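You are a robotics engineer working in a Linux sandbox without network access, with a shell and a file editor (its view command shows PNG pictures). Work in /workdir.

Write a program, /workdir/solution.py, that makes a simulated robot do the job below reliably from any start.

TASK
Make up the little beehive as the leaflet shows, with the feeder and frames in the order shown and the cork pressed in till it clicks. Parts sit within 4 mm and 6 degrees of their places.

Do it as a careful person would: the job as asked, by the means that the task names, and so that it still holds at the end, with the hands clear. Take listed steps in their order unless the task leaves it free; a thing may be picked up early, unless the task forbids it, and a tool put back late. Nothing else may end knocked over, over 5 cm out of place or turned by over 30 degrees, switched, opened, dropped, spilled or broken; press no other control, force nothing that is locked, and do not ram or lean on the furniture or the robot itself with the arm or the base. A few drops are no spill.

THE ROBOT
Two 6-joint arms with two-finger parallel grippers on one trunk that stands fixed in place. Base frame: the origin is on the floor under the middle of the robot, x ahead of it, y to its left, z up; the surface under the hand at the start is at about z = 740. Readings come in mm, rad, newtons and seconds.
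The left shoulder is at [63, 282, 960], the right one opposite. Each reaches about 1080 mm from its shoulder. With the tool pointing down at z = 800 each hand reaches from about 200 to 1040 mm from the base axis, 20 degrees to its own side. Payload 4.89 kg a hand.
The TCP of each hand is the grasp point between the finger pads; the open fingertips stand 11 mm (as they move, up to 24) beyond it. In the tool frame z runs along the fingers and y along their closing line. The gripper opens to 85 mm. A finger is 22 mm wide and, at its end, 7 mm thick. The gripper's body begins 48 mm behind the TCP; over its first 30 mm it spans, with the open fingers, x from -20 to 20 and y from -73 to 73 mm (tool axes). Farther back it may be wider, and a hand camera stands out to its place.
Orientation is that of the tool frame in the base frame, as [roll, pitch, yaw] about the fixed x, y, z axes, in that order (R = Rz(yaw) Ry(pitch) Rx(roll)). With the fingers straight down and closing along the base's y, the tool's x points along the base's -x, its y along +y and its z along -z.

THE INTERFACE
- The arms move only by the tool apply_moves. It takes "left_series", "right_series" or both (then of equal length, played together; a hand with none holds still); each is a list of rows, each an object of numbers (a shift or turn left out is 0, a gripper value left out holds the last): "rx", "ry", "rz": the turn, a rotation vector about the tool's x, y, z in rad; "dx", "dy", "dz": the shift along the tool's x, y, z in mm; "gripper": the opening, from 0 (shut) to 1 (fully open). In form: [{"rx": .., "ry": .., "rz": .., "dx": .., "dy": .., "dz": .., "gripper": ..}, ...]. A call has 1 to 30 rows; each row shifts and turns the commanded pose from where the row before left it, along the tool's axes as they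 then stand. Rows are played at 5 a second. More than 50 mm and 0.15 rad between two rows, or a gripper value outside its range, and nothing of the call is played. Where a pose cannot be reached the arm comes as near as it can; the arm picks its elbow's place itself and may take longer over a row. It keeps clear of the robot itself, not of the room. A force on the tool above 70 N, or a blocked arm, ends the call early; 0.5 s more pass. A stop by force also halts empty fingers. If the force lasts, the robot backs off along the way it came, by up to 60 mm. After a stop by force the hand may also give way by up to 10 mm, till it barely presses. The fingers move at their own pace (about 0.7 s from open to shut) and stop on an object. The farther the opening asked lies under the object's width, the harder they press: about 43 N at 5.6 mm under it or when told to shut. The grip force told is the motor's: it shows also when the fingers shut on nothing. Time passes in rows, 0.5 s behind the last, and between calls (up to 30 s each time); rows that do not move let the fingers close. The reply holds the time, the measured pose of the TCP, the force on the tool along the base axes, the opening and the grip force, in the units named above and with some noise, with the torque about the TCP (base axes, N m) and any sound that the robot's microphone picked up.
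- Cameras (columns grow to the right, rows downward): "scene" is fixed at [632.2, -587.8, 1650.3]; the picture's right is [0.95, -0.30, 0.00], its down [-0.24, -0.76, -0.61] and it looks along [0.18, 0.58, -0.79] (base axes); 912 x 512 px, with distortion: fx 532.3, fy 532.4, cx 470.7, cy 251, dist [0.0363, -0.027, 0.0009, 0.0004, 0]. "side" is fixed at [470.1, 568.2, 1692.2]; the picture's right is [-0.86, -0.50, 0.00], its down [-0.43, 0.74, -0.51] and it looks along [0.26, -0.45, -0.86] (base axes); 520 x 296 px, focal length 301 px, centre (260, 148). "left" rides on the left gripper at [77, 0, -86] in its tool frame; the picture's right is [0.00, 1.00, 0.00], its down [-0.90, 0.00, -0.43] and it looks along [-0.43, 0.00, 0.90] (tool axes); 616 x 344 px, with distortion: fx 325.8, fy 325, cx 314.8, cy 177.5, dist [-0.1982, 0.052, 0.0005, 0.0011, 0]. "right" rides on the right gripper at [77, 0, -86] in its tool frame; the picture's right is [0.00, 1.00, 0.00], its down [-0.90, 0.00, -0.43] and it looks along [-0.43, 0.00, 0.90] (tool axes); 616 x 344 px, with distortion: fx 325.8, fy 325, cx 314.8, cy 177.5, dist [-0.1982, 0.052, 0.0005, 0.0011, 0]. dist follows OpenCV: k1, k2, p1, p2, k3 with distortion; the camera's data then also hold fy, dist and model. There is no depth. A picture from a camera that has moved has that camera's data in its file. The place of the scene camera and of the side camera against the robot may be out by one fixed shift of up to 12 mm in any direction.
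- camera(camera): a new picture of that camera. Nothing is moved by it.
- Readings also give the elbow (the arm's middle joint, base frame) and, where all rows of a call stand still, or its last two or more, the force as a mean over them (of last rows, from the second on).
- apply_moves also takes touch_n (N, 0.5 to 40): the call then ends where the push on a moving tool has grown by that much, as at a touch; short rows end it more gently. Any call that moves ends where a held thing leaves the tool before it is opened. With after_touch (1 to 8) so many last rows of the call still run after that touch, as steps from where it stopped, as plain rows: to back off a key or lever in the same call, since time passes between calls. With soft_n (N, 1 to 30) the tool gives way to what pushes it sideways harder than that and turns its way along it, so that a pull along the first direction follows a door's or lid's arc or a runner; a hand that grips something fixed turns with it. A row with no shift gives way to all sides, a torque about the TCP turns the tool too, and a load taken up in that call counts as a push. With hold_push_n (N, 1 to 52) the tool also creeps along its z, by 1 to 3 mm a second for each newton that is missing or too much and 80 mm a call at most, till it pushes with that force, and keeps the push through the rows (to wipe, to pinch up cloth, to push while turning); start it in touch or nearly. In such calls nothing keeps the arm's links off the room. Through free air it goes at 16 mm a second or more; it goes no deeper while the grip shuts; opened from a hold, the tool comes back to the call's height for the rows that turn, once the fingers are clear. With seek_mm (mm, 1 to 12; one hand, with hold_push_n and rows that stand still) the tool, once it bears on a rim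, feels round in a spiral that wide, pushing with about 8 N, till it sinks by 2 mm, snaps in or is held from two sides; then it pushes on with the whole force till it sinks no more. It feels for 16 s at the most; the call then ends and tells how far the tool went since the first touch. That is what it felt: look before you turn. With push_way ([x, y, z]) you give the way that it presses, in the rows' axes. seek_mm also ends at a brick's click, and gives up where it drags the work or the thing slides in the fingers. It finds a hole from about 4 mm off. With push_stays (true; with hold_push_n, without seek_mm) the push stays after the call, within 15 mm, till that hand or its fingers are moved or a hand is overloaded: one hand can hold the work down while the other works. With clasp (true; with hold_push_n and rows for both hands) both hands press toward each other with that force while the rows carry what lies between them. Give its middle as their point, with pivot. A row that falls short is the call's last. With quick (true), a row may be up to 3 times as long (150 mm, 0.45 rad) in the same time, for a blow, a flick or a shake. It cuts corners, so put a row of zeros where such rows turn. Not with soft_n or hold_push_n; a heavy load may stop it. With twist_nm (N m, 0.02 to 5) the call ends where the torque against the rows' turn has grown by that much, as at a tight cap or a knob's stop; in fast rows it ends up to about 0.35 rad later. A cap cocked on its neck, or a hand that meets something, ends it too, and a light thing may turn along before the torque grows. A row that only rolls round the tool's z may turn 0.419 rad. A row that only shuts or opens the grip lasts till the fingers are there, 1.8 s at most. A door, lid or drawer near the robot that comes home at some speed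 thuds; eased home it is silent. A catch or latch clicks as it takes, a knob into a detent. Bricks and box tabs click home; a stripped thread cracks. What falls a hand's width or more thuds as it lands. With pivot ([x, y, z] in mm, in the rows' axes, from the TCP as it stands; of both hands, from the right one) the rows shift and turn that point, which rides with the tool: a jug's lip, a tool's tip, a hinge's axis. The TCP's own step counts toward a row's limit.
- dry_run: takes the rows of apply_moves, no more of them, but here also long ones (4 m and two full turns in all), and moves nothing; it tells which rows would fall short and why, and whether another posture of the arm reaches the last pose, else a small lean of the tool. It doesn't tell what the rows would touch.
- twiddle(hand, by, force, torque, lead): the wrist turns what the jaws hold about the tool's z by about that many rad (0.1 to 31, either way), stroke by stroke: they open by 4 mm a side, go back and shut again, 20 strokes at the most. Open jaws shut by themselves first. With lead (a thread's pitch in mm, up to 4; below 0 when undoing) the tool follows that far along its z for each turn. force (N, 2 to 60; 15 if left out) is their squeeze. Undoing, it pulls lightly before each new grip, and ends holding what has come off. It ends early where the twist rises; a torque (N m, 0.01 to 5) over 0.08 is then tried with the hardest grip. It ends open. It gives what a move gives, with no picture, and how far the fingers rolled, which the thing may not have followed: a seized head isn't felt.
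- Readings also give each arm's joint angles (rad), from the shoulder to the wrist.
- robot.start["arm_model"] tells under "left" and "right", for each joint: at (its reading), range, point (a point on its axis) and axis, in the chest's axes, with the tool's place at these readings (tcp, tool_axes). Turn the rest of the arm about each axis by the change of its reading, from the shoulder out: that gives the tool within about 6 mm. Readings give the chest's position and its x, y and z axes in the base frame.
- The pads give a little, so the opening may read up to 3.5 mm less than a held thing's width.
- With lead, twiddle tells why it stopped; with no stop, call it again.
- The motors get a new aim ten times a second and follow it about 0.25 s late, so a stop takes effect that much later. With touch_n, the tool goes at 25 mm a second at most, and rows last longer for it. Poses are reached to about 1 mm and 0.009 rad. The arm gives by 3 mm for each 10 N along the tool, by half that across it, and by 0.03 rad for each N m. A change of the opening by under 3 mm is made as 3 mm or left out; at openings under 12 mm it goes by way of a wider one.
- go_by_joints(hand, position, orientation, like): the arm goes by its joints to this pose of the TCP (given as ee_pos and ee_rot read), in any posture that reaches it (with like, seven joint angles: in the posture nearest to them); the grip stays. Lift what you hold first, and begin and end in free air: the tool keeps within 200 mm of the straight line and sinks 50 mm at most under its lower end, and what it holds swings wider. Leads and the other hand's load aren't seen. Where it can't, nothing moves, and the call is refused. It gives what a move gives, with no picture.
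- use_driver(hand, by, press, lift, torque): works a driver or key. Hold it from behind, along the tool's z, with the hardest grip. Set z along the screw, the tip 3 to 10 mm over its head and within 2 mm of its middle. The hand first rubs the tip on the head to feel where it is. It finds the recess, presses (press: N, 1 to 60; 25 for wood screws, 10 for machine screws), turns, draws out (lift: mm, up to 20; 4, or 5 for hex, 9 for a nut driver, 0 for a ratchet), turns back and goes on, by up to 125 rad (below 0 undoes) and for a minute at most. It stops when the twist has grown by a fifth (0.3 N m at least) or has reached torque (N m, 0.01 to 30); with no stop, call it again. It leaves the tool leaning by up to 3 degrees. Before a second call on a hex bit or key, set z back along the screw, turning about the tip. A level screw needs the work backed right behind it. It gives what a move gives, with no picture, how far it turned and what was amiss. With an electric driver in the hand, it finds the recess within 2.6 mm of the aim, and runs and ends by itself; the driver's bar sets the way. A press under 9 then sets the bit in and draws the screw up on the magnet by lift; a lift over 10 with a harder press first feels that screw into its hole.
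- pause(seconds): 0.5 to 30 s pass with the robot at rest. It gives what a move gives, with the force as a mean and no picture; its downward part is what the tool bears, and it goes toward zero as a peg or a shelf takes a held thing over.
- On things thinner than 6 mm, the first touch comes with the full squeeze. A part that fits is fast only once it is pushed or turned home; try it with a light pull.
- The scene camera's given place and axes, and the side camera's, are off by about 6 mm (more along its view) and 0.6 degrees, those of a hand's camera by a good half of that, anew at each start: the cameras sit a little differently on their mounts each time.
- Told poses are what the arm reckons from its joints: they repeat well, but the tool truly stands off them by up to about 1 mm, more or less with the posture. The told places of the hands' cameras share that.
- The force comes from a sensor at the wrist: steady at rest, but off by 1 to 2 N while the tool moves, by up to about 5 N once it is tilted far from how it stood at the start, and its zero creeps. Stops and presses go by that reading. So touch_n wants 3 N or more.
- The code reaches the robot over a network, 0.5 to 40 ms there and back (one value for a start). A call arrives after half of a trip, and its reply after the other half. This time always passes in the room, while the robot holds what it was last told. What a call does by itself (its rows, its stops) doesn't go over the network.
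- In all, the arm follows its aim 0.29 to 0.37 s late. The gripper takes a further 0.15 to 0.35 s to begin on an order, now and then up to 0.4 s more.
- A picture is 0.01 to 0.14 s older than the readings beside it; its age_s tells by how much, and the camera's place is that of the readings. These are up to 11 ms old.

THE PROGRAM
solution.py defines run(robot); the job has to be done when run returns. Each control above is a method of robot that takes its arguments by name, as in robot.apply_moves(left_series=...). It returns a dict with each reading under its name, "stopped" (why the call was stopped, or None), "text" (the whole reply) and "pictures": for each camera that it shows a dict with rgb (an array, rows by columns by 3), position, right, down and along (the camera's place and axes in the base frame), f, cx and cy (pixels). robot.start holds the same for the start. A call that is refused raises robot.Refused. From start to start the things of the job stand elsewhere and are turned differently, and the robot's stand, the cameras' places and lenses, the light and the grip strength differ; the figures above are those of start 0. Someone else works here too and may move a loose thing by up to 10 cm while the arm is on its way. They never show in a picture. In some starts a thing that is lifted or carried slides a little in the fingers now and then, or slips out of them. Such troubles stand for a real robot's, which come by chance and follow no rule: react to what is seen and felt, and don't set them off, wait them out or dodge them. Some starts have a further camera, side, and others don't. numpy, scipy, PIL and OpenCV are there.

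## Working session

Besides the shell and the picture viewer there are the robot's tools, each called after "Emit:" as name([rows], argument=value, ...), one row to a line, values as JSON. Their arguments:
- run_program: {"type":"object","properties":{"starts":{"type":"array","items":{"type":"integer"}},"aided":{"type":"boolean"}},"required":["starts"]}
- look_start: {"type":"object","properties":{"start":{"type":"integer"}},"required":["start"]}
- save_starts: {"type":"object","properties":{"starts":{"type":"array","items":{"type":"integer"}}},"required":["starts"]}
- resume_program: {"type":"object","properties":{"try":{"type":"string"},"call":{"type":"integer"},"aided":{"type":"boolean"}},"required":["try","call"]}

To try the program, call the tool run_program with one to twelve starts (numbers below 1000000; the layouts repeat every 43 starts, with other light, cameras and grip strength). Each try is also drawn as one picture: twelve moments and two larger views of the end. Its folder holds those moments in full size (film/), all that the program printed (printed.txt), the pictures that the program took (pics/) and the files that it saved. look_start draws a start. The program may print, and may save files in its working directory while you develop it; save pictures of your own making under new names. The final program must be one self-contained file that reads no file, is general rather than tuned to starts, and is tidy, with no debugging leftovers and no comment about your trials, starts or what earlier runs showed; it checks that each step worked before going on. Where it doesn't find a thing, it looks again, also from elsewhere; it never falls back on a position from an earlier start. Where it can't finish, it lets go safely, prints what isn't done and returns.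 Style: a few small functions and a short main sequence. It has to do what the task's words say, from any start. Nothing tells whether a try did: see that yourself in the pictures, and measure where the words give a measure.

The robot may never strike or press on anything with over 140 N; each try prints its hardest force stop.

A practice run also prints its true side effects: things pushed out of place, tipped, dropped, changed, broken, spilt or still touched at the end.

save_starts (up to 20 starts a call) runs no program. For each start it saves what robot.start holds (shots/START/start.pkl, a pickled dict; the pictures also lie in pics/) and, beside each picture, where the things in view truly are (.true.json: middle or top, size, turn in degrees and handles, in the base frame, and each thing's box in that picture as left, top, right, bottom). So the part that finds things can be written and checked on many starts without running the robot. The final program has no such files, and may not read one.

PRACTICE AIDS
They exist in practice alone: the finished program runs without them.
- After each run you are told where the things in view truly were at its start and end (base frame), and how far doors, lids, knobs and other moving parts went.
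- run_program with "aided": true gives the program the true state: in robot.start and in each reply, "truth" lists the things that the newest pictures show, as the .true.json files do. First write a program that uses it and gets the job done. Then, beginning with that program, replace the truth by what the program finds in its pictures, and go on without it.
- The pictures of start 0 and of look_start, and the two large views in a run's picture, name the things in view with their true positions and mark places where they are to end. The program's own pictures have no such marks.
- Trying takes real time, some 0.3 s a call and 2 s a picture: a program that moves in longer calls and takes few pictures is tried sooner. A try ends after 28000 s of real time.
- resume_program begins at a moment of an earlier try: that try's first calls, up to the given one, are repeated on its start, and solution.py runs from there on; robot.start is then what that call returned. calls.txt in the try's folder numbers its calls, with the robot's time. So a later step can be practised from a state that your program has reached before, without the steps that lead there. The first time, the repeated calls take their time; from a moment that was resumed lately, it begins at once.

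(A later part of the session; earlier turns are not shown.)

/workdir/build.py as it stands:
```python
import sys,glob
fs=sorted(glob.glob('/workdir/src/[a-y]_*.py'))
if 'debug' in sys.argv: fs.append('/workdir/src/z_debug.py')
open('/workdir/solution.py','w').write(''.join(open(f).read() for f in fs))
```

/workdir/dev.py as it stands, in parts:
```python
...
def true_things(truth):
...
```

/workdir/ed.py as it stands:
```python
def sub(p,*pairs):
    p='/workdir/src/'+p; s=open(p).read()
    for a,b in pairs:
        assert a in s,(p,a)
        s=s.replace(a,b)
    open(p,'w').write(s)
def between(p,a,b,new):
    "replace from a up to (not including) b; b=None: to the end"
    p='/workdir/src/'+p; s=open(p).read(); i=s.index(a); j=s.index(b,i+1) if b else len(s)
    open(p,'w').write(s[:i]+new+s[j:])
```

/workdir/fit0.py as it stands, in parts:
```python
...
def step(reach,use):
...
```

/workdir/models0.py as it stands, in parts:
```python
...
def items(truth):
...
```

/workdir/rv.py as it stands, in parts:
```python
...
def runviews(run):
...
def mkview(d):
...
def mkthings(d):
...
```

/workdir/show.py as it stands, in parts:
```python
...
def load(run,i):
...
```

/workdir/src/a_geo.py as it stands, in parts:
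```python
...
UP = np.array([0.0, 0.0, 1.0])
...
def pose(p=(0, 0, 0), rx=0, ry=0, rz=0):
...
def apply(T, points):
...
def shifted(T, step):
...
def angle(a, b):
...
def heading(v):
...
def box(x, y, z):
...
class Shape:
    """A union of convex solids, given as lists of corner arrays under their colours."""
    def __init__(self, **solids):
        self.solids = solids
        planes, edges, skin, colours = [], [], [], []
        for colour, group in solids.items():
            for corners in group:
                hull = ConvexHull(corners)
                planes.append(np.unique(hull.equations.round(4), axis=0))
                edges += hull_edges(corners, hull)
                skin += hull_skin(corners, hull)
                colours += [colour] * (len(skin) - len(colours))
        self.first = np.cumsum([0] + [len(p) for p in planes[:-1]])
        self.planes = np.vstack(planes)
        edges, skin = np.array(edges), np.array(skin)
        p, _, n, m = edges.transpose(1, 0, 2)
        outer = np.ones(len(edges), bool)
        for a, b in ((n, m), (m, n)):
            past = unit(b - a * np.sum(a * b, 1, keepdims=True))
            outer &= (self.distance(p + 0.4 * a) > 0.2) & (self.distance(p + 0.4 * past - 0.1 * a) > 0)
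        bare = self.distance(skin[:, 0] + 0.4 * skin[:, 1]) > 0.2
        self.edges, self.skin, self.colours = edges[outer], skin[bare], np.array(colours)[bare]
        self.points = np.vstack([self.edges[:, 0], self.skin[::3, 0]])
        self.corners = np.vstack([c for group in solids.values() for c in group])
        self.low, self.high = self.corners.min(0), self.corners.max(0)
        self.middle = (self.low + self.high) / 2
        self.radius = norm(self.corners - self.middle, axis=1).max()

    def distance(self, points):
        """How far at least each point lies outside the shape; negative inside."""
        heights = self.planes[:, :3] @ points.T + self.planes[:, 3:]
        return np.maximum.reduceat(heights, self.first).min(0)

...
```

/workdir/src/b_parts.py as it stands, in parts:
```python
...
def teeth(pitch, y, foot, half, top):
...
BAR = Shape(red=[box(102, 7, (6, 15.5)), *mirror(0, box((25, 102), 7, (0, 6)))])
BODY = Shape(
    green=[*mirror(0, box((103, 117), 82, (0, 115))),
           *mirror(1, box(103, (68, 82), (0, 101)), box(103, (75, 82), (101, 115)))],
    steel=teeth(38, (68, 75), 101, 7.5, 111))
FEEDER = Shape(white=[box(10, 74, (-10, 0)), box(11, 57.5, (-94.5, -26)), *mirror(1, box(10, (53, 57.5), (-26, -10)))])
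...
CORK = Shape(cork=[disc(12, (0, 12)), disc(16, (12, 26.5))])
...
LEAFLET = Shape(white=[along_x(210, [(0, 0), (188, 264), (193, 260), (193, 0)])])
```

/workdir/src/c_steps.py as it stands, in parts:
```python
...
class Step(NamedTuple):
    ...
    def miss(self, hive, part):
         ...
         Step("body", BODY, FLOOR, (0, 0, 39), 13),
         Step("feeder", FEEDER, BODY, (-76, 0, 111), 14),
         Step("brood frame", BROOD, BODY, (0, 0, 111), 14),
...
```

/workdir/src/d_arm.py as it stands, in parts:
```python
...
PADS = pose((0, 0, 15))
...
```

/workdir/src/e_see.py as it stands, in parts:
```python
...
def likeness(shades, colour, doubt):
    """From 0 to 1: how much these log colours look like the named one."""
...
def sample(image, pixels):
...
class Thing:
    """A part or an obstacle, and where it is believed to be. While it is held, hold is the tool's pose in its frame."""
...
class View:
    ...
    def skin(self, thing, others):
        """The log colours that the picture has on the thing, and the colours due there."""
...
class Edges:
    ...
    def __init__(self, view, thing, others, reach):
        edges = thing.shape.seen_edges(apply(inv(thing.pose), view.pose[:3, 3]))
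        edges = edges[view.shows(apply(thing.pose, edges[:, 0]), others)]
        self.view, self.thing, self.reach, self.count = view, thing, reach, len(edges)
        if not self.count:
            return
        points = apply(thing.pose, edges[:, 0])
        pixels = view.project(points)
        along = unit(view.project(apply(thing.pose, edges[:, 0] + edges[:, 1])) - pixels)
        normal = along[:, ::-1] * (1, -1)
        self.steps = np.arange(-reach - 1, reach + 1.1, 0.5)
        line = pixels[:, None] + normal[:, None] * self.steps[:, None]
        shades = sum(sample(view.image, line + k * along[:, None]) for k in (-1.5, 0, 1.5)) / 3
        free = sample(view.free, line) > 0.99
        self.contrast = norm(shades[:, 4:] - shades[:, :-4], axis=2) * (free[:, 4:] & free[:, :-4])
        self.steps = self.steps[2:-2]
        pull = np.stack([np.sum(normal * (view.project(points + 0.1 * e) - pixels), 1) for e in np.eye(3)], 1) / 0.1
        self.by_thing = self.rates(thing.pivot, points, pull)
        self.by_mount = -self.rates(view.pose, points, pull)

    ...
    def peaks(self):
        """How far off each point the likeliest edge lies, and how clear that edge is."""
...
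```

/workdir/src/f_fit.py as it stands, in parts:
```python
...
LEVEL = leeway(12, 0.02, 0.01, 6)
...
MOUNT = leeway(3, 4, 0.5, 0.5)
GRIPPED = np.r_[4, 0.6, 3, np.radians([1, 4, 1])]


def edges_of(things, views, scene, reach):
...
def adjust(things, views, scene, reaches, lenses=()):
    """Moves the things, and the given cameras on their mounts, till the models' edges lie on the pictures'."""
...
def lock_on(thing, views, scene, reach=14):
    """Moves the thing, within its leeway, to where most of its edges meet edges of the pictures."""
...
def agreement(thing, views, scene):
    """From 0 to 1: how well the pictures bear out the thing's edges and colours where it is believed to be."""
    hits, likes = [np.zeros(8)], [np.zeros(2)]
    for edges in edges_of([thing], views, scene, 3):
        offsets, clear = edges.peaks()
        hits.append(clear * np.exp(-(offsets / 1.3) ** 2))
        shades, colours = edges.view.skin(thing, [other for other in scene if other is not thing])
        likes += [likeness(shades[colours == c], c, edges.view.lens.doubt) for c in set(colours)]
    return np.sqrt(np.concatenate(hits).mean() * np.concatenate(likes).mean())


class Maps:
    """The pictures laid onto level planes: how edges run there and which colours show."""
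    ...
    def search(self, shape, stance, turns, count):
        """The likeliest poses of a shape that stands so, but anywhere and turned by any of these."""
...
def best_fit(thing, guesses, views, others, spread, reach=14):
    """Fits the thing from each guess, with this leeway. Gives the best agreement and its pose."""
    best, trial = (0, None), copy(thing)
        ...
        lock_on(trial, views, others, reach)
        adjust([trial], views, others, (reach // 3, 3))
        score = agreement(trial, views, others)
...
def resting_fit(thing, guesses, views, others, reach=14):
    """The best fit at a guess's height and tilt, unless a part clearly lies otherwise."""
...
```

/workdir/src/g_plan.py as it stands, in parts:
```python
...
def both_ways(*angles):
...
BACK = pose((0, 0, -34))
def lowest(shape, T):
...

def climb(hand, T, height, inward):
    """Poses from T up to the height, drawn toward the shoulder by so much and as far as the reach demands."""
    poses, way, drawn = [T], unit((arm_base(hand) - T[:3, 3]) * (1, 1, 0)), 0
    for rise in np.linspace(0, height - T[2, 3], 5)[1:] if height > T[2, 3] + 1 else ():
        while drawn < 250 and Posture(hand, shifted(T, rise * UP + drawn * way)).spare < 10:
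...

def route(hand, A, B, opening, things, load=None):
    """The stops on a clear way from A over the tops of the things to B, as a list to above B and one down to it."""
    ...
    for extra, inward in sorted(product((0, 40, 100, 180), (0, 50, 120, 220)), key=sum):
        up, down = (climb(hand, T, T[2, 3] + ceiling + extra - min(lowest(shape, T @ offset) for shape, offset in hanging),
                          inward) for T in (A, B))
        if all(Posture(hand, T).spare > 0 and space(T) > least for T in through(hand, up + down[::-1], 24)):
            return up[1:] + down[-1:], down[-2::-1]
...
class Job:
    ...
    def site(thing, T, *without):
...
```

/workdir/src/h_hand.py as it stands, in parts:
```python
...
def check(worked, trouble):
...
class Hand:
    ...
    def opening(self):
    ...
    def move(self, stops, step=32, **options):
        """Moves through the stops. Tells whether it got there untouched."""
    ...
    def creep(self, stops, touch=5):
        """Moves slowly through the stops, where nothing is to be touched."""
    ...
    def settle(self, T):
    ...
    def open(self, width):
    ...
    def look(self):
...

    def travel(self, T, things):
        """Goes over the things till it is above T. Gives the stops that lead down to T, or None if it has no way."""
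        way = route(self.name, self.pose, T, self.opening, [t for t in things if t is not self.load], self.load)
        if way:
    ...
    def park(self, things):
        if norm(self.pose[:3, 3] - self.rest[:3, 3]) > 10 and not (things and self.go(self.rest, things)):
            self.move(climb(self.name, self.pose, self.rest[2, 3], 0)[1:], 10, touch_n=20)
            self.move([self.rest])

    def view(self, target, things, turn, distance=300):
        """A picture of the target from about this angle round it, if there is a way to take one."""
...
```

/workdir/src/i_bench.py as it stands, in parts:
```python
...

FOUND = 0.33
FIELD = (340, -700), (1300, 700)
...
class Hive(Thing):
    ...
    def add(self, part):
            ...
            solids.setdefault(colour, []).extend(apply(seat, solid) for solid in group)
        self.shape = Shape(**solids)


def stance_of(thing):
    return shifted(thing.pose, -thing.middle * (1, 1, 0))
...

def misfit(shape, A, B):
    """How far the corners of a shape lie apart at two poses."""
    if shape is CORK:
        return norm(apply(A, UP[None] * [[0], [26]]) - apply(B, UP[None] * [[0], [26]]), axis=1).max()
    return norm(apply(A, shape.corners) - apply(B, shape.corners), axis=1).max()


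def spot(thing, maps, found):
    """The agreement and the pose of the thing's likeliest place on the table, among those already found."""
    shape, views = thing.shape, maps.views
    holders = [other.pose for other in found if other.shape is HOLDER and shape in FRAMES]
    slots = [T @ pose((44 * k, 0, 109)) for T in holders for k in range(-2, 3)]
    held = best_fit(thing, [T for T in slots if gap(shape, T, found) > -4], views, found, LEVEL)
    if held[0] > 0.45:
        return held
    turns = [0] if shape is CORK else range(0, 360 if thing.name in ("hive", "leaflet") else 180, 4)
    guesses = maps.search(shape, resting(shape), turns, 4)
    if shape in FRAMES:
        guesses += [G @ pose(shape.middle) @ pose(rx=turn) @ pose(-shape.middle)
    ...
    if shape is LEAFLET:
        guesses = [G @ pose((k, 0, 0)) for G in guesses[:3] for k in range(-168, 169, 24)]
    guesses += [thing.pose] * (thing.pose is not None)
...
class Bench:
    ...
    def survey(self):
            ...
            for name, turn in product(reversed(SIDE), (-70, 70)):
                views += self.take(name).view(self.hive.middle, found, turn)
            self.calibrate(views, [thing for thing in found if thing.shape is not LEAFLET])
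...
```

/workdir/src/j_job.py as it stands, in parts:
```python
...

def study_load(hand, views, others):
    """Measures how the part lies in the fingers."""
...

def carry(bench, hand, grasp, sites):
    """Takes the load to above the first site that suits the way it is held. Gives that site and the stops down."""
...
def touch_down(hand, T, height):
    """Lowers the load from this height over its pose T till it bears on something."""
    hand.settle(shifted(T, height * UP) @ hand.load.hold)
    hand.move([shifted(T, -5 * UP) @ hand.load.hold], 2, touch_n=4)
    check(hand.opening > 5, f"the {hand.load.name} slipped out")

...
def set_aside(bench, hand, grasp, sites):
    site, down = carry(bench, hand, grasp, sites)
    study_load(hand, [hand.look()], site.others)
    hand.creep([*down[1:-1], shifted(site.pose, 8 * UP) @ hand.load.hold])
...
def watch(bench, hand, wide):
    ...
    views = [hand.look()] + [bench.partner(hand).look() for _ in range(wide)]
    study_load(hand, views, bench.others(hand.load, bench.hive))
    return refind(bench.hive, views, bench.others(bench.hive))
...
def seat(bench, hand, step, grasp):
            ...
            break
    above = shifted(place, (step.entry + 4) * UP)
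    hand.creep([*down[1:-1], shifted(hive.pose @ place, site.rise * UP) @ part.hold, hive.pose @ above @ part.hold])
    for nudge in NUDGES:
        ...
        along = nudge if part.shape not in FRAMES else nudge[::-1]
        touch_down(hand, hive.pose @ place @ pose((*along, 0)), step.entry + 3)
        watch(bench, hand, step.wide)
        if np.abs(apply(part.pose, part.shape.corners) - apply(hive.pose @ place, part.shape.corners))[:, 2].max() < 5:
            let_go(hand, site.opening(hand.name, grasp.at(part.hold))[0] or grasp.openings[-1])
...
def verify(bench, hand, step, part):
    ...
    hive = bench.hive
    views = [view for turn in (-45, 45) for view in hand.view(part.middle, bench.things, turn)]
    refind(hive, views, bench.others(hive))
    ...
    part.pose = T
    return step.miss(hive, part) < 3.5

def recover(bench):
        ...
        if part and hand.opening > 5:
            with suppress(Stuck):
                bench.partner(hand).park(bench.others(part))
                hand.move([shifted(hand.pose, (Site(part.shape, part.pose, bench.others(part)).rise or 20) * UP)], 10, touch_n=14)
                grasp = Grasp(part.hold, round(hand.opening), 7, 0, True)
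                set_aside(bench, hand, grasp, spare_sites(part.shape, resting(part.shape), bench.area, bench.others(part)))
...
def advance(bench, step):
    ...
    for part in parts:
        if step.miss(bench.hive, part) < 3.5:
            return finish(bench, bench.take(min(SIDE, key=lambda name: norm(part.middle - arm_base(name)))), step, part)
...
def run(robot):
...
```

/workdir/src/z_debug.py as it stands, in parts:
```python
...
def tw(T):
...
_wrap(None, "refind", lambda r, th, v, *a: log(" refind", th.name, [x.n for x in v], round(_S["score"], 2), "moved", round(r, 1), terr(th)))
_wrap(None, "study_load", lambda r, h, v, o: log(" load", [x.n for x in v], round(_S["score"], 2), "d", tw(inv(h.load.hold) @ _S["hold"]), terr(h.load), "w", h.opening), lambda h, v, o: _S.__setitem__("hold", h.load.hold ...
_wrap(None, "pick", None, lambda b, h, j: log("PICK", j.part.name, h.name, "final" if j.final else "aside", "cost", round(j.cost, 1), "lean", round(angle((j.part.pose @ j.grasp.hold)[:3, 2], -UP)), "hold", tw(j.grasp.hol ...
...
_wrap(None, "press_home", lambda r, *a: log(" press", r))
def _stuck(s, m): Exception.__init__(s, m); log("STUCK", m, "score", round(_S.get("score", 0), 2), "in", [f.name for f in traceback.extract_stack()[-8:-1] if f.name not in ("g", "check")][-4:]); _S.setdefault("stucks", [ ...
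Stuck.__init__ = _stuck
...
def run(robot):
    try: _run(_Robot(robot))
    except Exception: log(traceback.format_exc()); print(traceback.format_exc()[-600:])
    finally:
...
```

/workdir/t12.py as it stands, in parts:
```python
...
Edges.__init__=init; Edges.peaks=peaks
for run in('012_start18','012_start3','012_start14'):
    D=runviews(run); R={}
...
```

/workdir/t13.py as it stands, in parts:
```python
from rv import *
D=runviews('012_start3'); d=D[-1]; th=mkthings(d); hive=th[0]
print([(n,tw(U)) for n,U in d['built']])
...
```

View /workdir/pics/a.png

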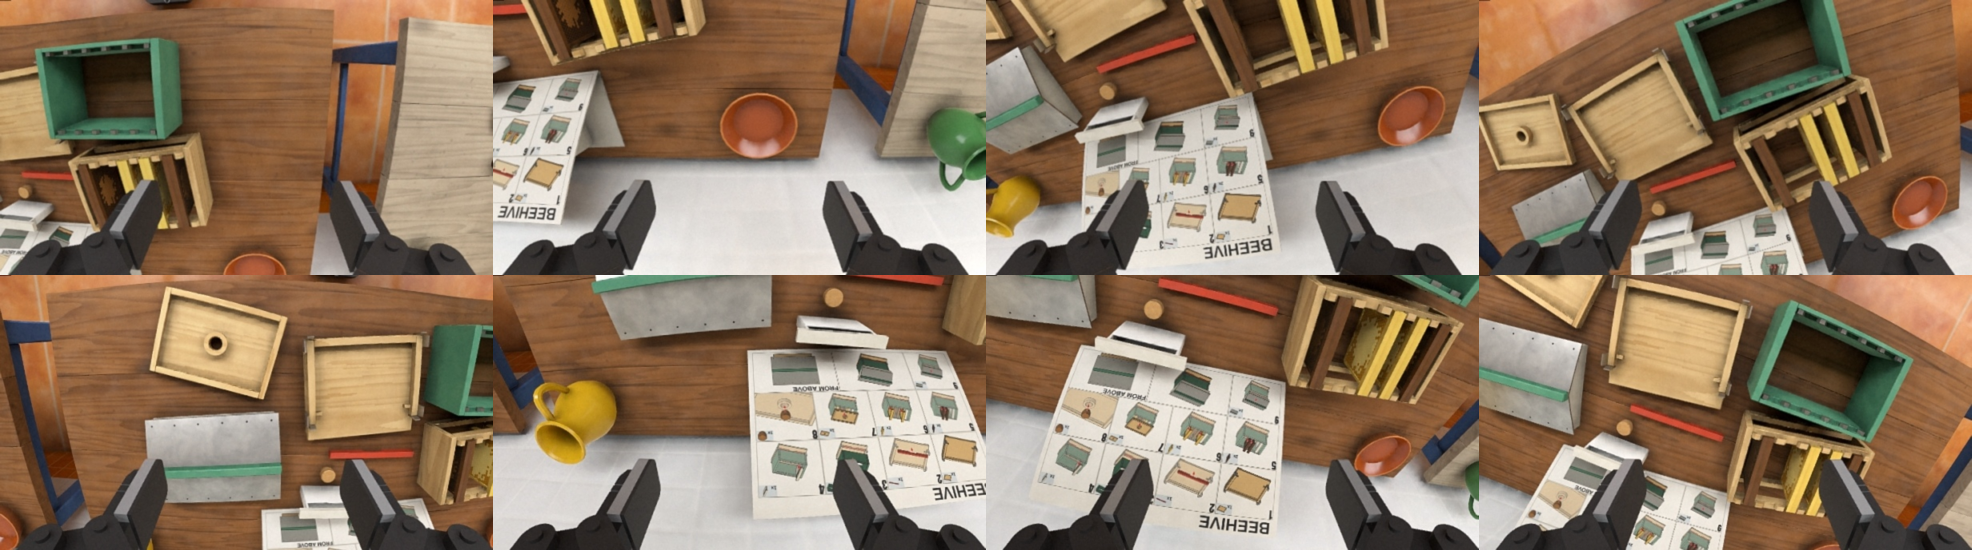

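```bash
cd /workdir; python - <<'E'
from ed import *
sub('a_geo.py',('''        self.points = np.vstack([self.edges[:, 0], self.skin[::3, 0]])
        self.corners = np.vstack([c for group in solids.values() for c in group])
''','''        every = [corners for group in solids.values() for corners in group]
        self.points = np.vstack([self.edges[:, 0], self.skin[::3, 0], *(corners.mean(0) for corners in every)])
        self.corners = np.vstack(every)
'''))
sub('e_see.py',('''        shades = sum(sample(view.image, line + k * along[:, None]) for k in (-1.5, 0, 1.5)) / 3
        free = sample(view.free, line) > 0.99
        self.contrast = norm(shades[:, 4:] - shades[:, :-4], axis=2) * (free[:, 4:] & free[:, :-4])
''','''        light = np.exp(sum(sample(view.image, line + k * along[:, None]) for k in (-1.5, 0, 1.5)) / 3)
        free, brightest = sample(view.free, line) > 0.99, cv2.dilate(light, np.ones((1, 11)))[:, 2:-2]
        self.contrast = 1.2 * norm((light[:, 4:] - light[:, :-4]) / brightest, axis=2) * (free[:, 4:] & free[:, :-4])
'''))
sub('b_parts.py',('box(103, (68, 82), (0, 101)), box(103, (75, 82), (101, 115))','box(103, (68, 82), (0, 102)), box(103, (75, 82), (102, 115))'),('teeth(38, (68, 75), 101, 7.5, 111)','teeth(38, (68, 75), 102, 7.5, 111)'))
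sub('c_steps.py',(', 111), 14)',', 112.3), 13)'))
sub('i_bench.py',('''    turns = [0] if shape is CORK else range(0, 360 if thing.name in ("hive", "leaflet") else 180, 4)
''','''    turns = {"cork": [0], "hive": range(0, 360, 4), "leaflet": range(-150, -30, 3)}.get(thing.name, range(0, 180, 4))
'''),('for G in guesses[:3] for','for G in guesses for'))
E
cat > t14.py <<'E'
from rv import *
def parts(thing,views,scene):
    hits,likes=[np.zeros(8)],[np.zeros(2)]
    for edges in edges_of([thing],views,scene,3):
        o,c=edges.peaks(); hits.append(c*np.exp(-(o/1.3)**2))
        sh,co=edges.view.skin(thing,[x for x in scene if x is not thing]); likes+=[likeness(sh[co==c],c,edges.view.lens.doubt) for c in set(co)]
    return round(np.concatenate(hits).mean(),2),round(float(np.concatenate(likes).mean()),2),len(np.concatenate(hits))
import re
for run in('012_start3','012_start14','012_start18'):
    D=runviews(run); k=0
    log=open(f'runs/{run}/log.txt').read()
    L=[eval(m) for m in re.findall(r'refind hive (\[.*?\])',log)]
    for ns in L[:18:1]:
        if len(ns)==1 and ns[0]%3: continue
        th=mkthings(D[ns[-1]]); V=[mkview(D[n]) for n in ns]; h=th[0]; o=th[1:]
        t=true_things([t for t in D[ns[-1]]['truth']+D[ns[0]]['truth'] if 'floor' in t['name']])
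        s,T=best_fit(h,[h.pose],V,o,LEVEL); P=h.pose; h.pose=T
        if T is None: print(ns,None); continue
        a=parts(h,V,o); F=[]
        for dx,dy,r in((30,0,0),(0,35,8),(-45,20,0),(20,-60,-10),(-14,-14,4)):
            q=copy(h); q.pose=pose((dx,dy,0))@P@pose(rz=r); lock_on(q,V,o); adjust([q],V,o,(4,3))
            if norm((q.pose-T)[:3,3])>4: F.append(parts(q,V,o)[:2])
        print(run[4:],ns,len(D[ns[-1]]['built']),[float(x) for x in a],'false',[float(x) for x in np.max(F,0)],tw(inv(t[0].pose)@T)[[0,1,5]] if t else '')
D=runviews('012_start3'); V=[mkview(d) for d in D[:8]]; th=mkthings(D[8]); lf=Thing('leaflet',LEAFLET)
s,T=spot(lf,Maps(V,*FIELD),[t for t in th]); print(s,T is not None and tw(T))
E
python t14.py
```

```text
start3 [33] 0 [0.58, 0.74, 246.0] false [0.39, 0.64] [-1.18  0.41 -0.2 ]
start3 [34, 35] 0 [0.72, 0.86, 894.0] false [0.33, 0.75] [-0.27  0.76 -0.28]
start3 [39, 40] 1 [0.73, 0.7, 812.0] false [0.44, 0.62] [-0.08  0.29 -0.44]
start3 [41, 42] 1 [0.67, 0.19, 592.0] false [0.44, 0.22] [-0.19  0.17 -0.37]
start3 [53, 54] 1 [0.65, 0.23, 467.0] false [0.54, 0.25] [-0.62 -0.02 -0.3 ]
start3 [60] 2 [0.59, 0.31, 563.0] false [0.37, 0.32] [-0.87  0.58 -0.14]
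start3 [63] 2 [0.65, 0.34, 593.0] false [0.43, 0.33] [-0.61  0.22 -0.15]
start3 [66] 2 [0.67, 0.35, 548.0] false [0.38, 0.37] [-1.4   0.6  -0.29]
start3 [67, 68] 2 [0.71, 0.48, 1718.0] false [0.39, 0.33] [-0.74  0.48 -0.25]
start14 [15] 0 [0.75, 0.9, 387.0] false [0.39, 0.87] [-0.29 -1.02 -0.08]
start14 [18] 0 [0.69, 0.75, 285.0] false [0.37, 0.69] [ 0.01 -1.06 -0.09]
start14 [21] 0 [0.76, 0.79, 265.0] false [0.51, 0.73] [-0.03 -0.75 -0.16]
start14 [22, 23] 0 [0.69, 0.87, 1188.0] false [0.47, 0.78] [-0.38 -0.83 -0.1 ]
start14 [27, 28] 1 [0.69, 0.75, 1022.0] false [0.44, 0.71] [-0.83 -0.31 -0.22]
start14 [29, 30] 1 [0.6, 0.37, 723.0] false [0.4, 0.33] [-1.43 -0.74 -0.2 ]
start14 [31, 32] 1 [0.61, 0.39, 657.0] false [0.37, 0.34] [-1.74  0.13 -0.09]
start14 [33, 34] 1 [0.54, 0.28, 212.0] false [0.38, 0.32] [ 1.37  1.47 -1.12]
start14 [38, 39] 1 [0.79, 0.77, 917.0] false [0.5, 0.72] [ 0.31 -0.52 -0.38]
start14 [40, 41] 1 [0.68, 0.33, 630.0] false [0.43, 0.3] [ 0.58 -0.35 -0.28]
start14 [42, 43] 1 [0.71, 0.34, 574.0] false [0.5, 0.32] [ 0.95 -0.12 -0.43]
start14 [44, 45] 1 [0.65, 0.35, 346.0] false [0.4, 0.37] [-0.65  0.41 -0.2 ]
start18 [15] 0 [0.75, 0.85, 392.0] false [0.52, 0.77] [-0.88  0.   -0.6 ]
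start18 [18] 0 [0.75, 0.7, 319.0] false [0.59, 0.66] [-0.94  0.79 -0.43]
start18 [21] 0 [0.7, 0.73, 261.0] false [0.63, 0.69] [-0.64  0.7  -0.44]
start18 [22, 23] 0 [0.79, 0.84, 1019.0] false [0.56, 0.77] [-0.51  0.08 -0.5 ]
start18 [27, 28] 1 [0.76, 0.71, 1008.0] false [0.46, 0.62] [-0.9  -0.16 -0.62]
start18 [29, 30] 1 [0.65, 0.26, 720.0] false [0.52, 0.25] [-1.46 -0.11 -0.37]
start18 [31, 32] 1 [0.69, 0.29, 686.0] false [0.52, 0.26] [-1.69 -0.04 -0.46]
start18 [63, 64] 1 [0.61, 0.21, 365.0] false [0.45, 0.24] [-1.32  0.54 -0.24]
start18 [69] 2 [0.56, 0.28, 615.0] false [0.22, 0.11] [-0.86  0.94 -0.14]
start18 [72] 2 [0.62, 0.25, 570.0] false [0.27, 0.09] [-0.8   0.8  -0.23]
0.5945785449164308 [ 899.94 -145.05  739.99    0.     -0.01  -87.71]
```

```bash
cd /workdir; cat > t15.py <<'E'
from rv import *
C={BAR:((0,0,8),'bar'),FEEDER:((0,0,-47.5),'feeder'),BODY:((0,0,57.5),'body')}
FIRM=np.r_[2,.5,.05,np.radians([.05,.05,.6])]
for run in('012_start18','012_start3','012_start14'):
    D=runviews(run); R={}
    for d in D:
        th=mkthings(d); L=[t for t in th if t.hold is not None]
        if not L or L[0].shape not in C or norm((L[0].pose@L[0].hold-d['tool'])[:3,3])>1: continue
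        p=L[0]; c,n=C[p.shape]; t=[t for t in d['truth'] if n in t['name']]
        if not t or len(R.get(n,[]))>5 or t[0]['tilt']: continue
        t=t[0]; v=mkview(d); row=[]
        T=pose(t['centre'],rz=heading(p.pose[:3,0]))@pose(-np.array(c)); hold=inv(T)@d['tool']
        for dx,dz,ry in((0,0,0),(0,4,0),(0,-4,0),(0,8,0),(0,-8,0),(0,0,3),(0,0,-3),(0,0,7),(0,0,-7),(8,0,0),(0,0,18)):
            p.pose=d['tool']@PADS@pose((dx,0,dz),ry=ry)@inv(PADS)@inv(hold); p.hold=inv(p.pose)@d['tool']
            a,b=(best_fit(p,[p.pose],[v],[],s,30) for s in(FIRM,GRIPPED))
            row.append([a[0]/b[0],b[0],misfit(p.shape,b[1],T)])
        R.setdefault(n,[]).append(row)
    for n,r in R.items():
        r=np.array(r); print(run[4:],n,len(r),'min ratio',r[:,0,0].min().round(2),r[:,:,0].mean(0).round(2),'\n     score',r[:,:,1].mean(0).round(2),'err',r[:,:,2].mean(0).round(0))
E
python t15.py
```

```text
start18 bar 3 min ratio 0.95 [0.96 0.98 0.84 0.9  0.76 0.92 0.94 0.82 0.89 1.   0.71] 
     score [0.76 0.76 0.75 0.75 0.74 0.76 0.76 0.76 0.75 0.71 0.71] err [ 3.  4.  3.  4.  3.  3.  3.  3.  3.  8. 14.]
start18 body 3 min ratio 0.89 [0.92 0.63 0.84 0.61 0.56 0.76 0.8  0.62 0.74 0.88 0.57] 
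     score [0.71 0.71 0.71 0.71 0.71 0.71 0.71 0.71 0.7  0.62 0.62] err [ 2.  2.  2.  2.  2.  2.  2.  2.  2.  6. 17.]
start18 feeder 6 min ratio 0.97 [1.01 0.8  0.85 0.74 0.82 0.83 0.91 0.65 0.8  0.91 0.7 ] 
     score [0.81 0.82 0.8  0.82 0.8  0.82 0.82 0.82 0.8  0.8  0.68] err [ 4.  3.  4.  2.  5.  3.  3.  2.  5.  9. 20.]
start3 bar 3 min ratio 0.96 [0.99 0.95 0.85 0.84 0.79 0.9  0.96 0.81 0.93 0.91 0.73] 
     score [0.72 0.71 0.72 0.71 0.71 0.72 0.71 0.72 0.73 0.7  0.66] err [ 3.  5.  4.  6.  3.  5.  5.  5.  9.  8. 19.]
start3 body 2 min ratio 0.96 [0.97 0.67 0.75 0.64 0.61 0.71 0.81 0.66 0.85 0.82 0.72] 
     score [0.72 0.72 0.72 0.72 0.72 0.71 0.71 0.71 0.63 0.65 0.52] err [ 2.  2.  2.  2.  2.  2.  2.  2.  5.  5. 25.]
start3 feeder 1 min ratio 0.98 [0.98 0.74 0.88 0.76 0.76 0.8  0.84 0.6  0.77 0.98 0.49] 
     score [0.82 0.82 0.83 0.82 0.83 0.82 0.82 0.82 0.83 0.82 0.8 ] err [2. 2. 2. 2. 2. 2. 2. 2. 2. 2. 5.]
start14 bar 4 min ratio 0.94 [0.96 0.97 0.81 0.85 0.78 0.89 0.97 0.78 0.96 0.94 0.72] 
     score [0.76 0.75 0.77 0.75 0.77 0.76 0.76 0.76 0.74 0.7  0.68] err [ 5.  4.  4.  5.  4.  4.  4.  5. 16. 10. 16.]
start14 body 6 min ratio 0.95 [0.97 0.7  0.74 0.58 0.57 0.75 0.76 0.62 0.7  0.98 0.68] 
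     score [0.7  0.7  0.7  0.7  0.7  0.7  0.7  0.7  0.69 0.6  0.49] err [ 2.  2.  2.  3.  2.  2.  3.  2.  4.  7. 25.]
start14 feeder 6 min ratio 0.86 [0.95 0.72 0.82 0.72 0.78 0.82 0.88 0.63 0.73 0.92 0.79] 
     score [0.74 0.74 0.75 0.74 0.74 0.74 0.75 0.75 0.76 0.71 0.53] err [ 3.  3.  2.  3.  3.  3.  2.  3.  3.  7. 24.]
```

```bash
cd /workdir; python - <<'E'
from ed import *
sub('f_fit.py',('GRIPPED = np.r_[4, 0.6, 3, np.radians([1, 4, 1])]\n','FIRM = np.r_[3, 0.5, 0.05, np.radians([0.05, 0.05, 0.6])]\nSLID = np.r_[5, 0.6, 4, np.radians([1.5, 5, 1.5])]\n'),
 ('(reach // 3, 3))','(min(reach // 3, 8), 3))'))
between('i_bench.py','def stance_of','def spot','''def misfit(shape, A, B):
    """How far two poses of a shape lie apart, in mm or, if that is more, in degrees."""
    axes = (2,) if shape is CORK else (0, 1, 2)
    return max(norm(apply(A - B, shape.middle)), *(angle(A[:3, k], B[:3, k]) for k in axes))


def refind(thing, views, others, reach=14):
    """Corrects the thing's pose by the views, which are also searched round about. Tells how far it has moved."""
    before, maps = thing.pose, Maps(views, thing.middle - 130 - thing.shape.radius, thing.middle + 130 + thing.shape.radius)
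    turns = [0] if thing.shape is CORK else range(-40, 41, 4)
    guesses = [before, *maps.search(thing.shape, shifted(before, -thing.middle * (1, 1, 0)), turns, 4)]
    score, T = best_fit(thing, guesses, views, others, LEVEL, reach)
    check(score > FOUND, f"the {thing.name} was not where it had been")
    thing.pose = T
    return misfit(thing.shape, before, T)


''')
sub('i_bench.py',('FOUND = 0.33','FOUND = 0.3'),('''        self.shape = Shape(**solids)
''','''        self.shape = Shape(**solids)
        self.shape.shade_below(self.shape.high[2] - 45)
'''))
sub('a_geo.py',('''    def distance(self, points):''','''    def shade_below(self, height):
        """Leaves out the colours under this height, which lie in shadow."""
        lit = self.skin[:, 0, 2] > height
        self.skin, self.colours = self.skin[lit], self.colours[lit]

    def distance(self, points):'''))
sub('f_fit.py',('''    return np.sqrt(np.concatenate(hits).mean() * np.concatenate(likes).mean())''','''    return np.sqrt(np.concatenate(hits).mean() * max(np.concatenate(likes).mean(), 0.3 * (thing.name == "hive")))'''))
between('j_job.py','def study_load','def carry','''def study_load(hand, views):
    """Measures how the part lies in the fingers: much as it was taken, unless it has clearly slid."""
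    part = hand.load
    score, T = best_fit(part, [part.pose], views, [], FIRM, 40)
    slides = [part.pivot @ pose(ry=turn) @ inv(part.pivot) @ part.pose for turn in both_ways(12, 24)]
    slid = best_fit(part, slides[:1] if score > 0.66 else slides, views, [], SLID, 30)
    if slid[0] > 1.16 * score:
        score, T = slid
    if score > FOUND:
        part.pose, part.hold = T, inv(T) @ hand.pose


def pick(bench, hand, job):
    """Takes the job's part and lifts it clear. Tells whether it still lay as the job supposed."""
    part, grasp, others = job.part, job.grasp, job.source.others
    hand.open(job.source.opening(hand.name, grasp)[0])
    down = hand.travel(part.pose @ grasp.hold @ BACK, bench.things)
    check(down, f"there was no way to the {part.name}")
    far = hand.look()
    if refind(part, [far], others) > 8:
        return False
    hand.creep([*down[1:-1], part.pose @ grasp.hold @ BACK])
    near = hand.look()
    if refind(part, [near], others, 24) > 6:
        return False
    if angle(part.pose[:3, 2], UP) % 90 > 1:
        part.pose = max((0, part.pose), resting_fit(part, [part.pose], [far, near], others), key=lambda fit: fit[0])[1]
    hand.settle(part.pose @ grasp.hold @ BACK)
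    hand.creep([part.pose @ grasp.hold])
    hand.open(0)
    hand.load, part.hold = part, inv(part.pose) @ hand.pose
    check(abs(hand.opening - grasp.width) < 6, f"the grip on the {part.name} failed")
    hand.creep([shifted(hand.pose, job.source.rise * UP)], 14)
    study_load(hand, [hand.look()])
    return True


''')
sub('j_job.py',('study_load(hand, [hand.look()], site.others)','study_load(hand, [hand.look()])'),
('study_load(hand, views, bench.others(hand.load, bench.hive))','study_load(hand, views)'),
('''    hand.settle(shifted(T, height * UP) @ hand.load.hold)
    hand.move([shifted(T, -5 * UP) @ hand.load.hold], 2, touch_n=4)
''','''    with suppress(Stuck):
        hand.settle(shifted(T, height * UP) @ hand.load.hold)
        hand.move([shifted(T, -7 * UP) @ hand.load.hold], 2, touch_n=4)
'''),
('(step.entry + 4) * UP)\n    hand.creep','(step.entry + 7) * UP)\n    hand.creep'),('step.entry + 3)','step.entry + 4)'),
('[:, 2].max() < 5:','[:, 2].max() < 6.5:'),
('hand.view(part.middle, bench.things, turn)]','hand.view(part.middle, 220 + 1.2 * part.shape.radius, turn, bench.things)]'),
('step.miss(hive, part) < 3.5','step.miss(hive, part) < 2.8'),('step.miss(bench.hive, part) < 3.5','step.miss(bench.hive, part) < 2.8'))
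sub('h_hand.py',('def view(self, target, things, turn, distance=300):','def view(self, target, distance, turn, things):'))
sub('i_bench.py',('view(self.hive.middle, found, turn)','view(self.hive.middle, 300, turn, found)'))
sub('z_debug.py',('lambda r, h, v, o: log(" load"','lambda r, h, v: log(" load"'),('lambda h, v, o: _S.__set','lambda h, v: _S.__set'),
('_S.setdefault("stucks", []).append(str(m))','_S.setdefault("stucks", []).append(str(m)); assert len(_S["stucks"]) < 4, "ABORT"'),
('print(traceback.format_exc()[-600:])','print(traceback.format_exc()[-(30 if "ABORT" in traceback.format_exc() else 500):])'))
E
sed -i 's/GRIPPED/SLID/' rv.py t15.py; python build.py debug; cat > t16.py <<'E'
from rv import *
import re
rng=np.random.default_rng(1)
for run in sys.argv[1:]:
    D=runviews(run); log=open(f'runs/{run}/log.txt').read(); seen={}
    for name,m in re.findall(r'refind (.*?) (\[.*?\])',log):
        ns=eval(m); d=D[ns[-1]]; th=mkthings(d); key=(name,len(d['built']),len(ns),any(t.hold is not None for t in th))
        seen[key]=seen.get(key,0)+1
        if seen[key]>2: continue
        V=[mkview(D[n]) for n in ns]; c=[t for t in th if t.name==name]; h=min(c,key=lambda t:norm(t.middle-d['tool'][:3,3])); o=[t for t in th if t is not h]; P=h.pose; out=[]
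        for k in range(4):
            a=rng.uniform(0,7); r=rng.uniform(20,100); h.pose=pose(h.middle*0+apply(P,h.shape.middle)+(r*np.cos(a),r*np.sin(a),0),rz=rng.uniform(-20,20))@pose(-apply(P,h.shape.middle))@P
            try: refind(h,V,o); e=misfit(h.shape,P,h.pose); out.append('.' if e<4 else f'X{e:.0f}')
            except Stuck: out.append('s')
        print(key,ns,''.join(out),end=' | ')
    print()
E
time python t16.py 012_start3 012_start14
```

```text
('entrance bar', 0, 1, False) [28] .... | ('entrance bar', 0, 1, False) [29] .X24.. | ('hive', 0, 1, True) [31] .... | ('hive', 0, 1, True) [32] .... | ('hive', 0, 2, False) [34, 35] .... | ('body', 1, 1, False) [36] X75X37X37X37 | ('body', 1, 1, False) [37] X38X38X38X38 | ('hive', 1, 2, True) [39, 40] .... | ('hive', 1, 2, True) [41, 42] .... | ('hive', 1, 2, False) [53, 54] ..s. | ('feeder', 2, 1, False) [55] .... | ('feeder', 2, 1, False) [56] .... | ('hive', 2, 1, True) [58] .... | ('hive', 2, 1, True) [59] ssss | ('hive', 2, 2, False) [67, 68] .... | 
('entrance bar', 0, 1, False) [12] .... | ('entrance bar', 0, 1, False) [13] .... | ('hive', 0, 1, True) [15] .... | ('hive', 0, 1, True) [16] .... | ('hive', 0, 2, False) [22, 23] .... | ('body', 1, 1, False) [24] X38X29X38X38 | ('body', 1, 1, False) [25] X37X37X37X37 | ('hive', 1, 2, True) [27, 28] .... | ('hive', 1, 2, True) [29, 30] .... | ('hive', 1, 2, False) [33, 34] ssss | ('hive', 1, 2, False) [44, 45] .s.. | ('feeder', 2, 1, False) [46] .... | ('feeder', 2, 1, False) [47] .... | ('hive', 2, 1, True) [49] .... | ('hive', 2, 1, True) [50] .... | ('hive', 2, 2, False) [84, 85] .... | ('hive', 2, 2, False) [191, 192] .... | 
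real	0m35.819s
user	1m10.287s
sys	0m0.663s
```

```bash
cd /workdir; grep -hE "refind body|spot body" runs/012_start3/log.txt runs/012_start14/log.txt | cut -c1-120 | head -12; grep -h "moved [0-9][0-9]" runs/012*/log.txt | cut -c1-120; python rv.py 012_start3 0.8 3 36 37 59; 
```

```text
[22 40s 64r]  spot body 0.67 err[ 0.5 -0.6  0.5] y-0.2 t0.0/0
[101 224s 381r]  refind body [36] 0.77 moved 0.7 err[ 0.3 -0.8  0.4] y-0.1 t0.0/0
[103 227s 385r]  refind body [37] 0.75 moved 0.2 err[ 0.3 -0.7  0.4] y-0.0 t0.0/0
[22 42s 67r]  spot body 0.64 err[ 0.5 -1.8  0.5] y0.8 t0.0/0
[80 182s 317r]  refind body [24] 0.72 moved 0.4 err[-0.5 -0.8  0.5] y0.5 t0.0/0
[82 185s 321r]  refind body [25] 0.68 moved 0.5 err[-0.4 -1.3  0.5] y0.5 t0.0/0
[114 250s 441r]  refind body [35] 0.74 moved 0.5 err[ 0.1 -0.1 -0.5] y-0.4 t0.0/0
[116 253s 445r]  refind body [36] 0.72 moved 0.4 err[-0.3 -0.  -0.5] y-0.4 t0.0/0
```

View /workdir/pics/a.png

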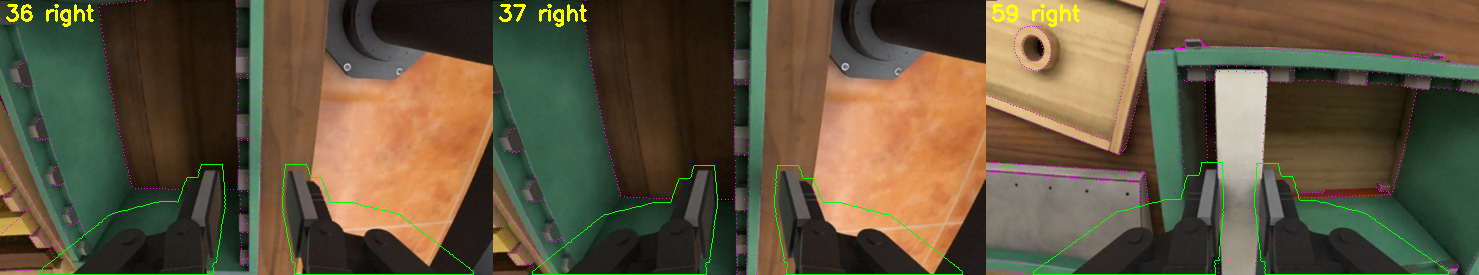

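```bash
cd /workdir; python - <<'E'
from ed import *
sub('g_plan.py',('def route(hand, A, B, opening, things, load=None):','def route(hand, A, B, opening, things, load=None, above=0):'),
('''        up, down = (climb(hand, T, T[2, 3] + ceiling + extra - min(lowest(shape, T @ offset) for shape, offset in hanging),
                          inward) for T in (A, B))
''','''        rises = [ceiling + extra - min(lowest(shape, T @ offset) for shape, offset in hanging) for T in (A, B)]
        up, down = climb(hand, A, rises[0], inward), climb(hand, B, max(rises[1], above), inward)
'''),
('def climb(hand, T, height, inward):','def climb(hand, T, height, inward):'),
('Poses from T up to the height,','Poses from T up by the height,'),
('np.linspace(0, height - T[2, 3], 5)[1:] if height > T[2, 3] + 1 else ()','np.linspace(0, height, 5)[1:] if height > 1 else ()'))
sub('h_hand.py',('def travel(self, T, things):','def travel(self, T, things, above=0):'),('is not self.load], self.load)','is not self.load], self.load, above)'),
('climb(self.name, self.pose, self.rest[2, 3], 0)','climb(self.name, self.pose, self.rest[2, 3] - self.pose[2, 3], 0)'))
sub('j_job.py',('grasp.hold @ BACK, bench.things)','grasp.hold @ BACK, bench.things, 0.8 * part.shape.radius)'))
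E
python build.py debug
```

```text
(no output)
```

Emit:
run_program(starts=[4,6,7,2], aided=true)

```text
start 4: the program ran to its end; ended at 834 s after 313 calls; force stops 0; side effects: none; picture: runs/013_start4/film.png
truly, at the start (base frame, mm): hive floor middle [715.0, -69.0, 766.0], turned 5.0 degrees; entrance bar middle [892.0, -58.0, 748.0], turned -83.0 degrees; hive body middle [662.0, 214.0, 797.0], turned 94.0 degrees; frame feeder middle [889.0, 186.0, 801.0], turned -80.0 degrees; honey frame middle [874.0, 273.0, 800.0], turned -80.0 degrees; brood frame middle [867.0, 316.0, 800.0], turned -80.0 degrees; brood frame middle [897.0, 143.0, 800.0], turned -80.0 degrees; honey frame middle [882.0, 230.0, 800.0], turned -80.0 degrees; crown board middle [674.0, -405.0, 751.0], turned -97.0 degrees; hive roof middle [901.0, -394.0, 782.0], turned -87.0 degrees; cork stopper middle [976.0, -82.0, 753.0], turned 127.0 degrees; frame holder middle [882.0, 230.0, 793.0], turned -80.0 degrees
truly, at the end (base frame, mm): hive floor middle [716.0, -69.0, 766.0], turned 5.0 degrees; entrance bar middle [722.0, -128.0, 772.0], turned -175.0 degrees; hive body middle [714.0, -52.0, 837.0], turned 5.0 degrees; frame feeder middle [639.0, -60.0, 844.0], turned 5.0 degrees; honey frame middle [595.0, 117.0, 788.0], turned 180.0 degrees; brood frame middle [714.0, -53.0, 843.0], turned -175.0 degrees; brood frame middle [897.0, 143.0, 801.0], turned -80.0 degrees; honey frame middle [644.0, 164.0, 788.0], turned -180.0 degrees; crown board middle [674.0, -405.0, 751.0], turned -97.0 degrees; hive roof middle [901.0, -394.0, 782.0], turned -87.0 degrees; cork stopper middle [712.0, 109.0, 756.0], turned -72.0 degrees; frame holder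 middle [882.0, 230.0, 793.0], turned -80.0 degrees; hive leaflet middle [1152.0, -25.0, 873.0], turned -91.0 degrees
^^^^^^^
AssertionError: ABORT

built 3 views 88 stucks ['something was in the way', 'something was in the way', 'something was in the way', 'the arm was stopped on its way']

start 6: the program ran to its end; ended at 819 s after 411 calls; force stops 0; side effects: wh cork is still touched; picture: runs/013_start6/film.png
truly, at the start (base frame, mm): hive floor middle [662.0, 11.0, 766.0], turned 178.0 degrees; entrance bar middle [889.0, 25.0, 748.0], turned -55.0 degrees; hive body middle [604.0, 341.0, 797.0], turned -90.0 degrees; frame feeder middle [877.0, 237.0, 801.0], turned -80.0 degrees; honey frame middle [862.0, 324.0, 800.0], turned -80.0 degrees; brood frame middle [854.0, 367.0, 800.0], turned -80.0 degrees; brood frame middle [884.0, 194.0, 800.0], turned -80.0 degrees; honey frame middle [869.0, 280.0, 800.0], turned -80.0 degrees; crown board middle [621.0, -282.0, 751.0], turned -89.0 degrees; hive roof middle [847.0, -356.0, 782.0], turned -98.0 degrees; cork stopper middle [806.0, -169.0, 753.0], turned 160.0 degrees; frame holder middle [869.0, 280.0, 793.0], turned -80.0 degrees
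truly, at the end (base frame, mm): hive floor middle [662.0, 11.0, 766.0], turned 178.0 degrees; entrance bar middle [665.0, 69.0, 772.0], turned 177.0 degrees; hive body middle [662.0, -6.0, 837.0], turned 178.0 degrees; frame feeder middle [585.0, -2.0, 844.0], turned 178.0 degrees; honey frame middle [623.0, -4.0, 843.0], turned 178.0 degrees; brood frame middle [662.0, -6.0, 843.0], turned 178.0 degrees; brood frame middle [699.0, -8.0, 843.0], turned 178.0 degrees; honey frame middle [737.0, -10.0, 843.0], turned -2.0 degrees; crown board middle [671.0, -7.0, 906.0], turned -180.0 degrees; hive roof middle [847.0, -356.0, 782.0], turned -98.0 degrees; cork stopper middle [662.0, 8.0, 945.0], turned 177.0 degrees; frame holder middle [869.0, 280.0, 793.0], turned -80.0 degrees; hive leaflet middle [1092.0, -11.0, 873.0], turned -89.0 degrees
^^^^^^^
AssertionError: ABORT

built 8 views 127 stucks ['the hive moved', 'something was in the way', 'something was in the way', 'something was in the way']

start 7: the program ran to its end; ended at 304 s after 145 calls; force stops 0; side effects: wh body on the floor; picture: runs/013_start7/film.png
truly, at the start (base frame, mm): hive floor middle [626.0, -154.0, 766.0], turned 85.0 degrees; entrance bar middle [792.0, -192.0, 748.0], turned 85.0 degrees; hive body middle [618.0, 197.0, 797.0], turned -97.0 degrees; frame feeder middle [887.0, -70.0, 787.0], turned -156.0 degrees; honey frame middle [818.0, 212.0, 800.0], turned -89.0 degrees; brood frame middle [817.0, 256.0, 800.0], turned -89.0 degrees; brood frame middle [820.0, 80.0, 800.0], turned -89.0 degrees; honey frame middle [818.0, 168.0, 800.0], turned -89.0 degrees; crown board middle [659.0, -484.0, 751.0], turned -94.0 degrees; hive roof middle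 [869.0, -447.0, 782.0], turned -91.0 degrees; cork stopper middle [949.0, 66.0, 753.0], turned -91.0 degrees; frame holder middle [818.0, 168.0, 793.0], turned -89.0 degrees
truly, at the end (base frame, mm): hive floor middle [626.0, -154.0, 766.0], turned 85.0 degrees; entrance bar middle [683.0, -158.0, 772.0], turned 85.0 degrees; hive body middle [-212.0, 602.0, 117.0], turned -32.0 degrees; frame feeder middle [887.0, -70.0, 787.0], turned -156.0 degrees; honey frame middle [818.0, 212.0, 800.0], turned -89.0 degrees; brood frame middle [817.0, 256.0, 800.0], turned -89.0 degrees; brood frame middle [820.0, 80.0, 800.0], turned -89.0 degrees; honey frame middle [818.0, 168.0, 800.0], turned -89.0 degrees; crown board middle [659.0, -484.0, 751.0], turned -94.0 degrees; hive roof middle [869.0, -447.0, 782.0], turned -91.0 degrees; cork stopper middle [949.0, 66.0, 753.0], turned -91.0 degrees
^^^^^^^
AssertionError: ABORT

built 1 views 50 stucks ['the arm was stopped on its way', 'the arm was stopped on its way', 'not found: body', 'not found: body']

start 2: the program ran to its end; ended at 863 s after 446 calls; force stops 0; side effects: wh cork is still touched; picture: runs/013_start2/film.png
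truly, at the start (base frame, mm): hive floor middle [647.0, -87.0, 766.0], turned -177.0 degrees; entrance bar middle [801.0, -69.0, 748.0], turned -89.0 degrees; hive body middle [597.0, 274.0, 797.0], turned 95.0 degrees; frame feeder middle [878.0, 29.0, 794.0], turned -170.0 degrees; honey frame middle [797.0, 268.0, 800.0], turned -93.0 degrees; brood frame middle [799.0, 312.0, 800.0], turned -93.0 degrees; brood frame middle [790.0, 136.0, 800.0], turned -93.0 degrees; honey frame middle [795.0, 224.0, 800.0], turned -93.0 degrees; crown board middle [586.0, -368.0, 751.0], turned -93.0 degrees; hive roof middle [799.0, -357.0, 782.0], turned -86.0 degrees; cork stopper middle [856.0, -121.0, 753.0], turned 160.0 degrees; frame holder middle [795.0, 224.0, 793.0], turned -93.0 degrees
truly, at the end (base frame, mm): hive floor middle [647.0, -87.0, 766.0], turned -177.0 degrees; entrance bar middle [644.0, -28.0, 772.0], turned -177.0 degrees; hive body middle [649.0, -103.0, 837.0], turned 3.0 degrees; frame feeder middle [572.0, -108.0, 844.0], turned -177.0 degrees; honey frame middle [610.0, -105.0, 843.0], turned 3.0 degrees; brood frame middle [686.0, -101.0, 843.0], turned 3.0 degrees; brood frame middle [648.0, -102.0, 843.0], turned 3.0 degrees; honey frame middle [724.0, -99.0, 843.0], turned -177.0 degrees; crown board middle [649.0, -103.0, 906.0], turned -176.0 degrees; hive roof middle [799.0, -357.0, 782.0], turned -86.0 degrees; cork stopper middle [856.0, -121.0, 778.0], turned 160.0 degrees; hive leaflet middle [1043.0, -180.0, 873.0], turned -91.0 degrees; frame holder middle [795.0, 224.0, 793.0], turned -93.0 degrees
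^^^^^^^
AssertionError: ABORT

built 8 views 136 stucks ['the arm was stopped on its way', 'something was in the way', 'the brood frame did not go in', 'there was no way to set the cork down']
```

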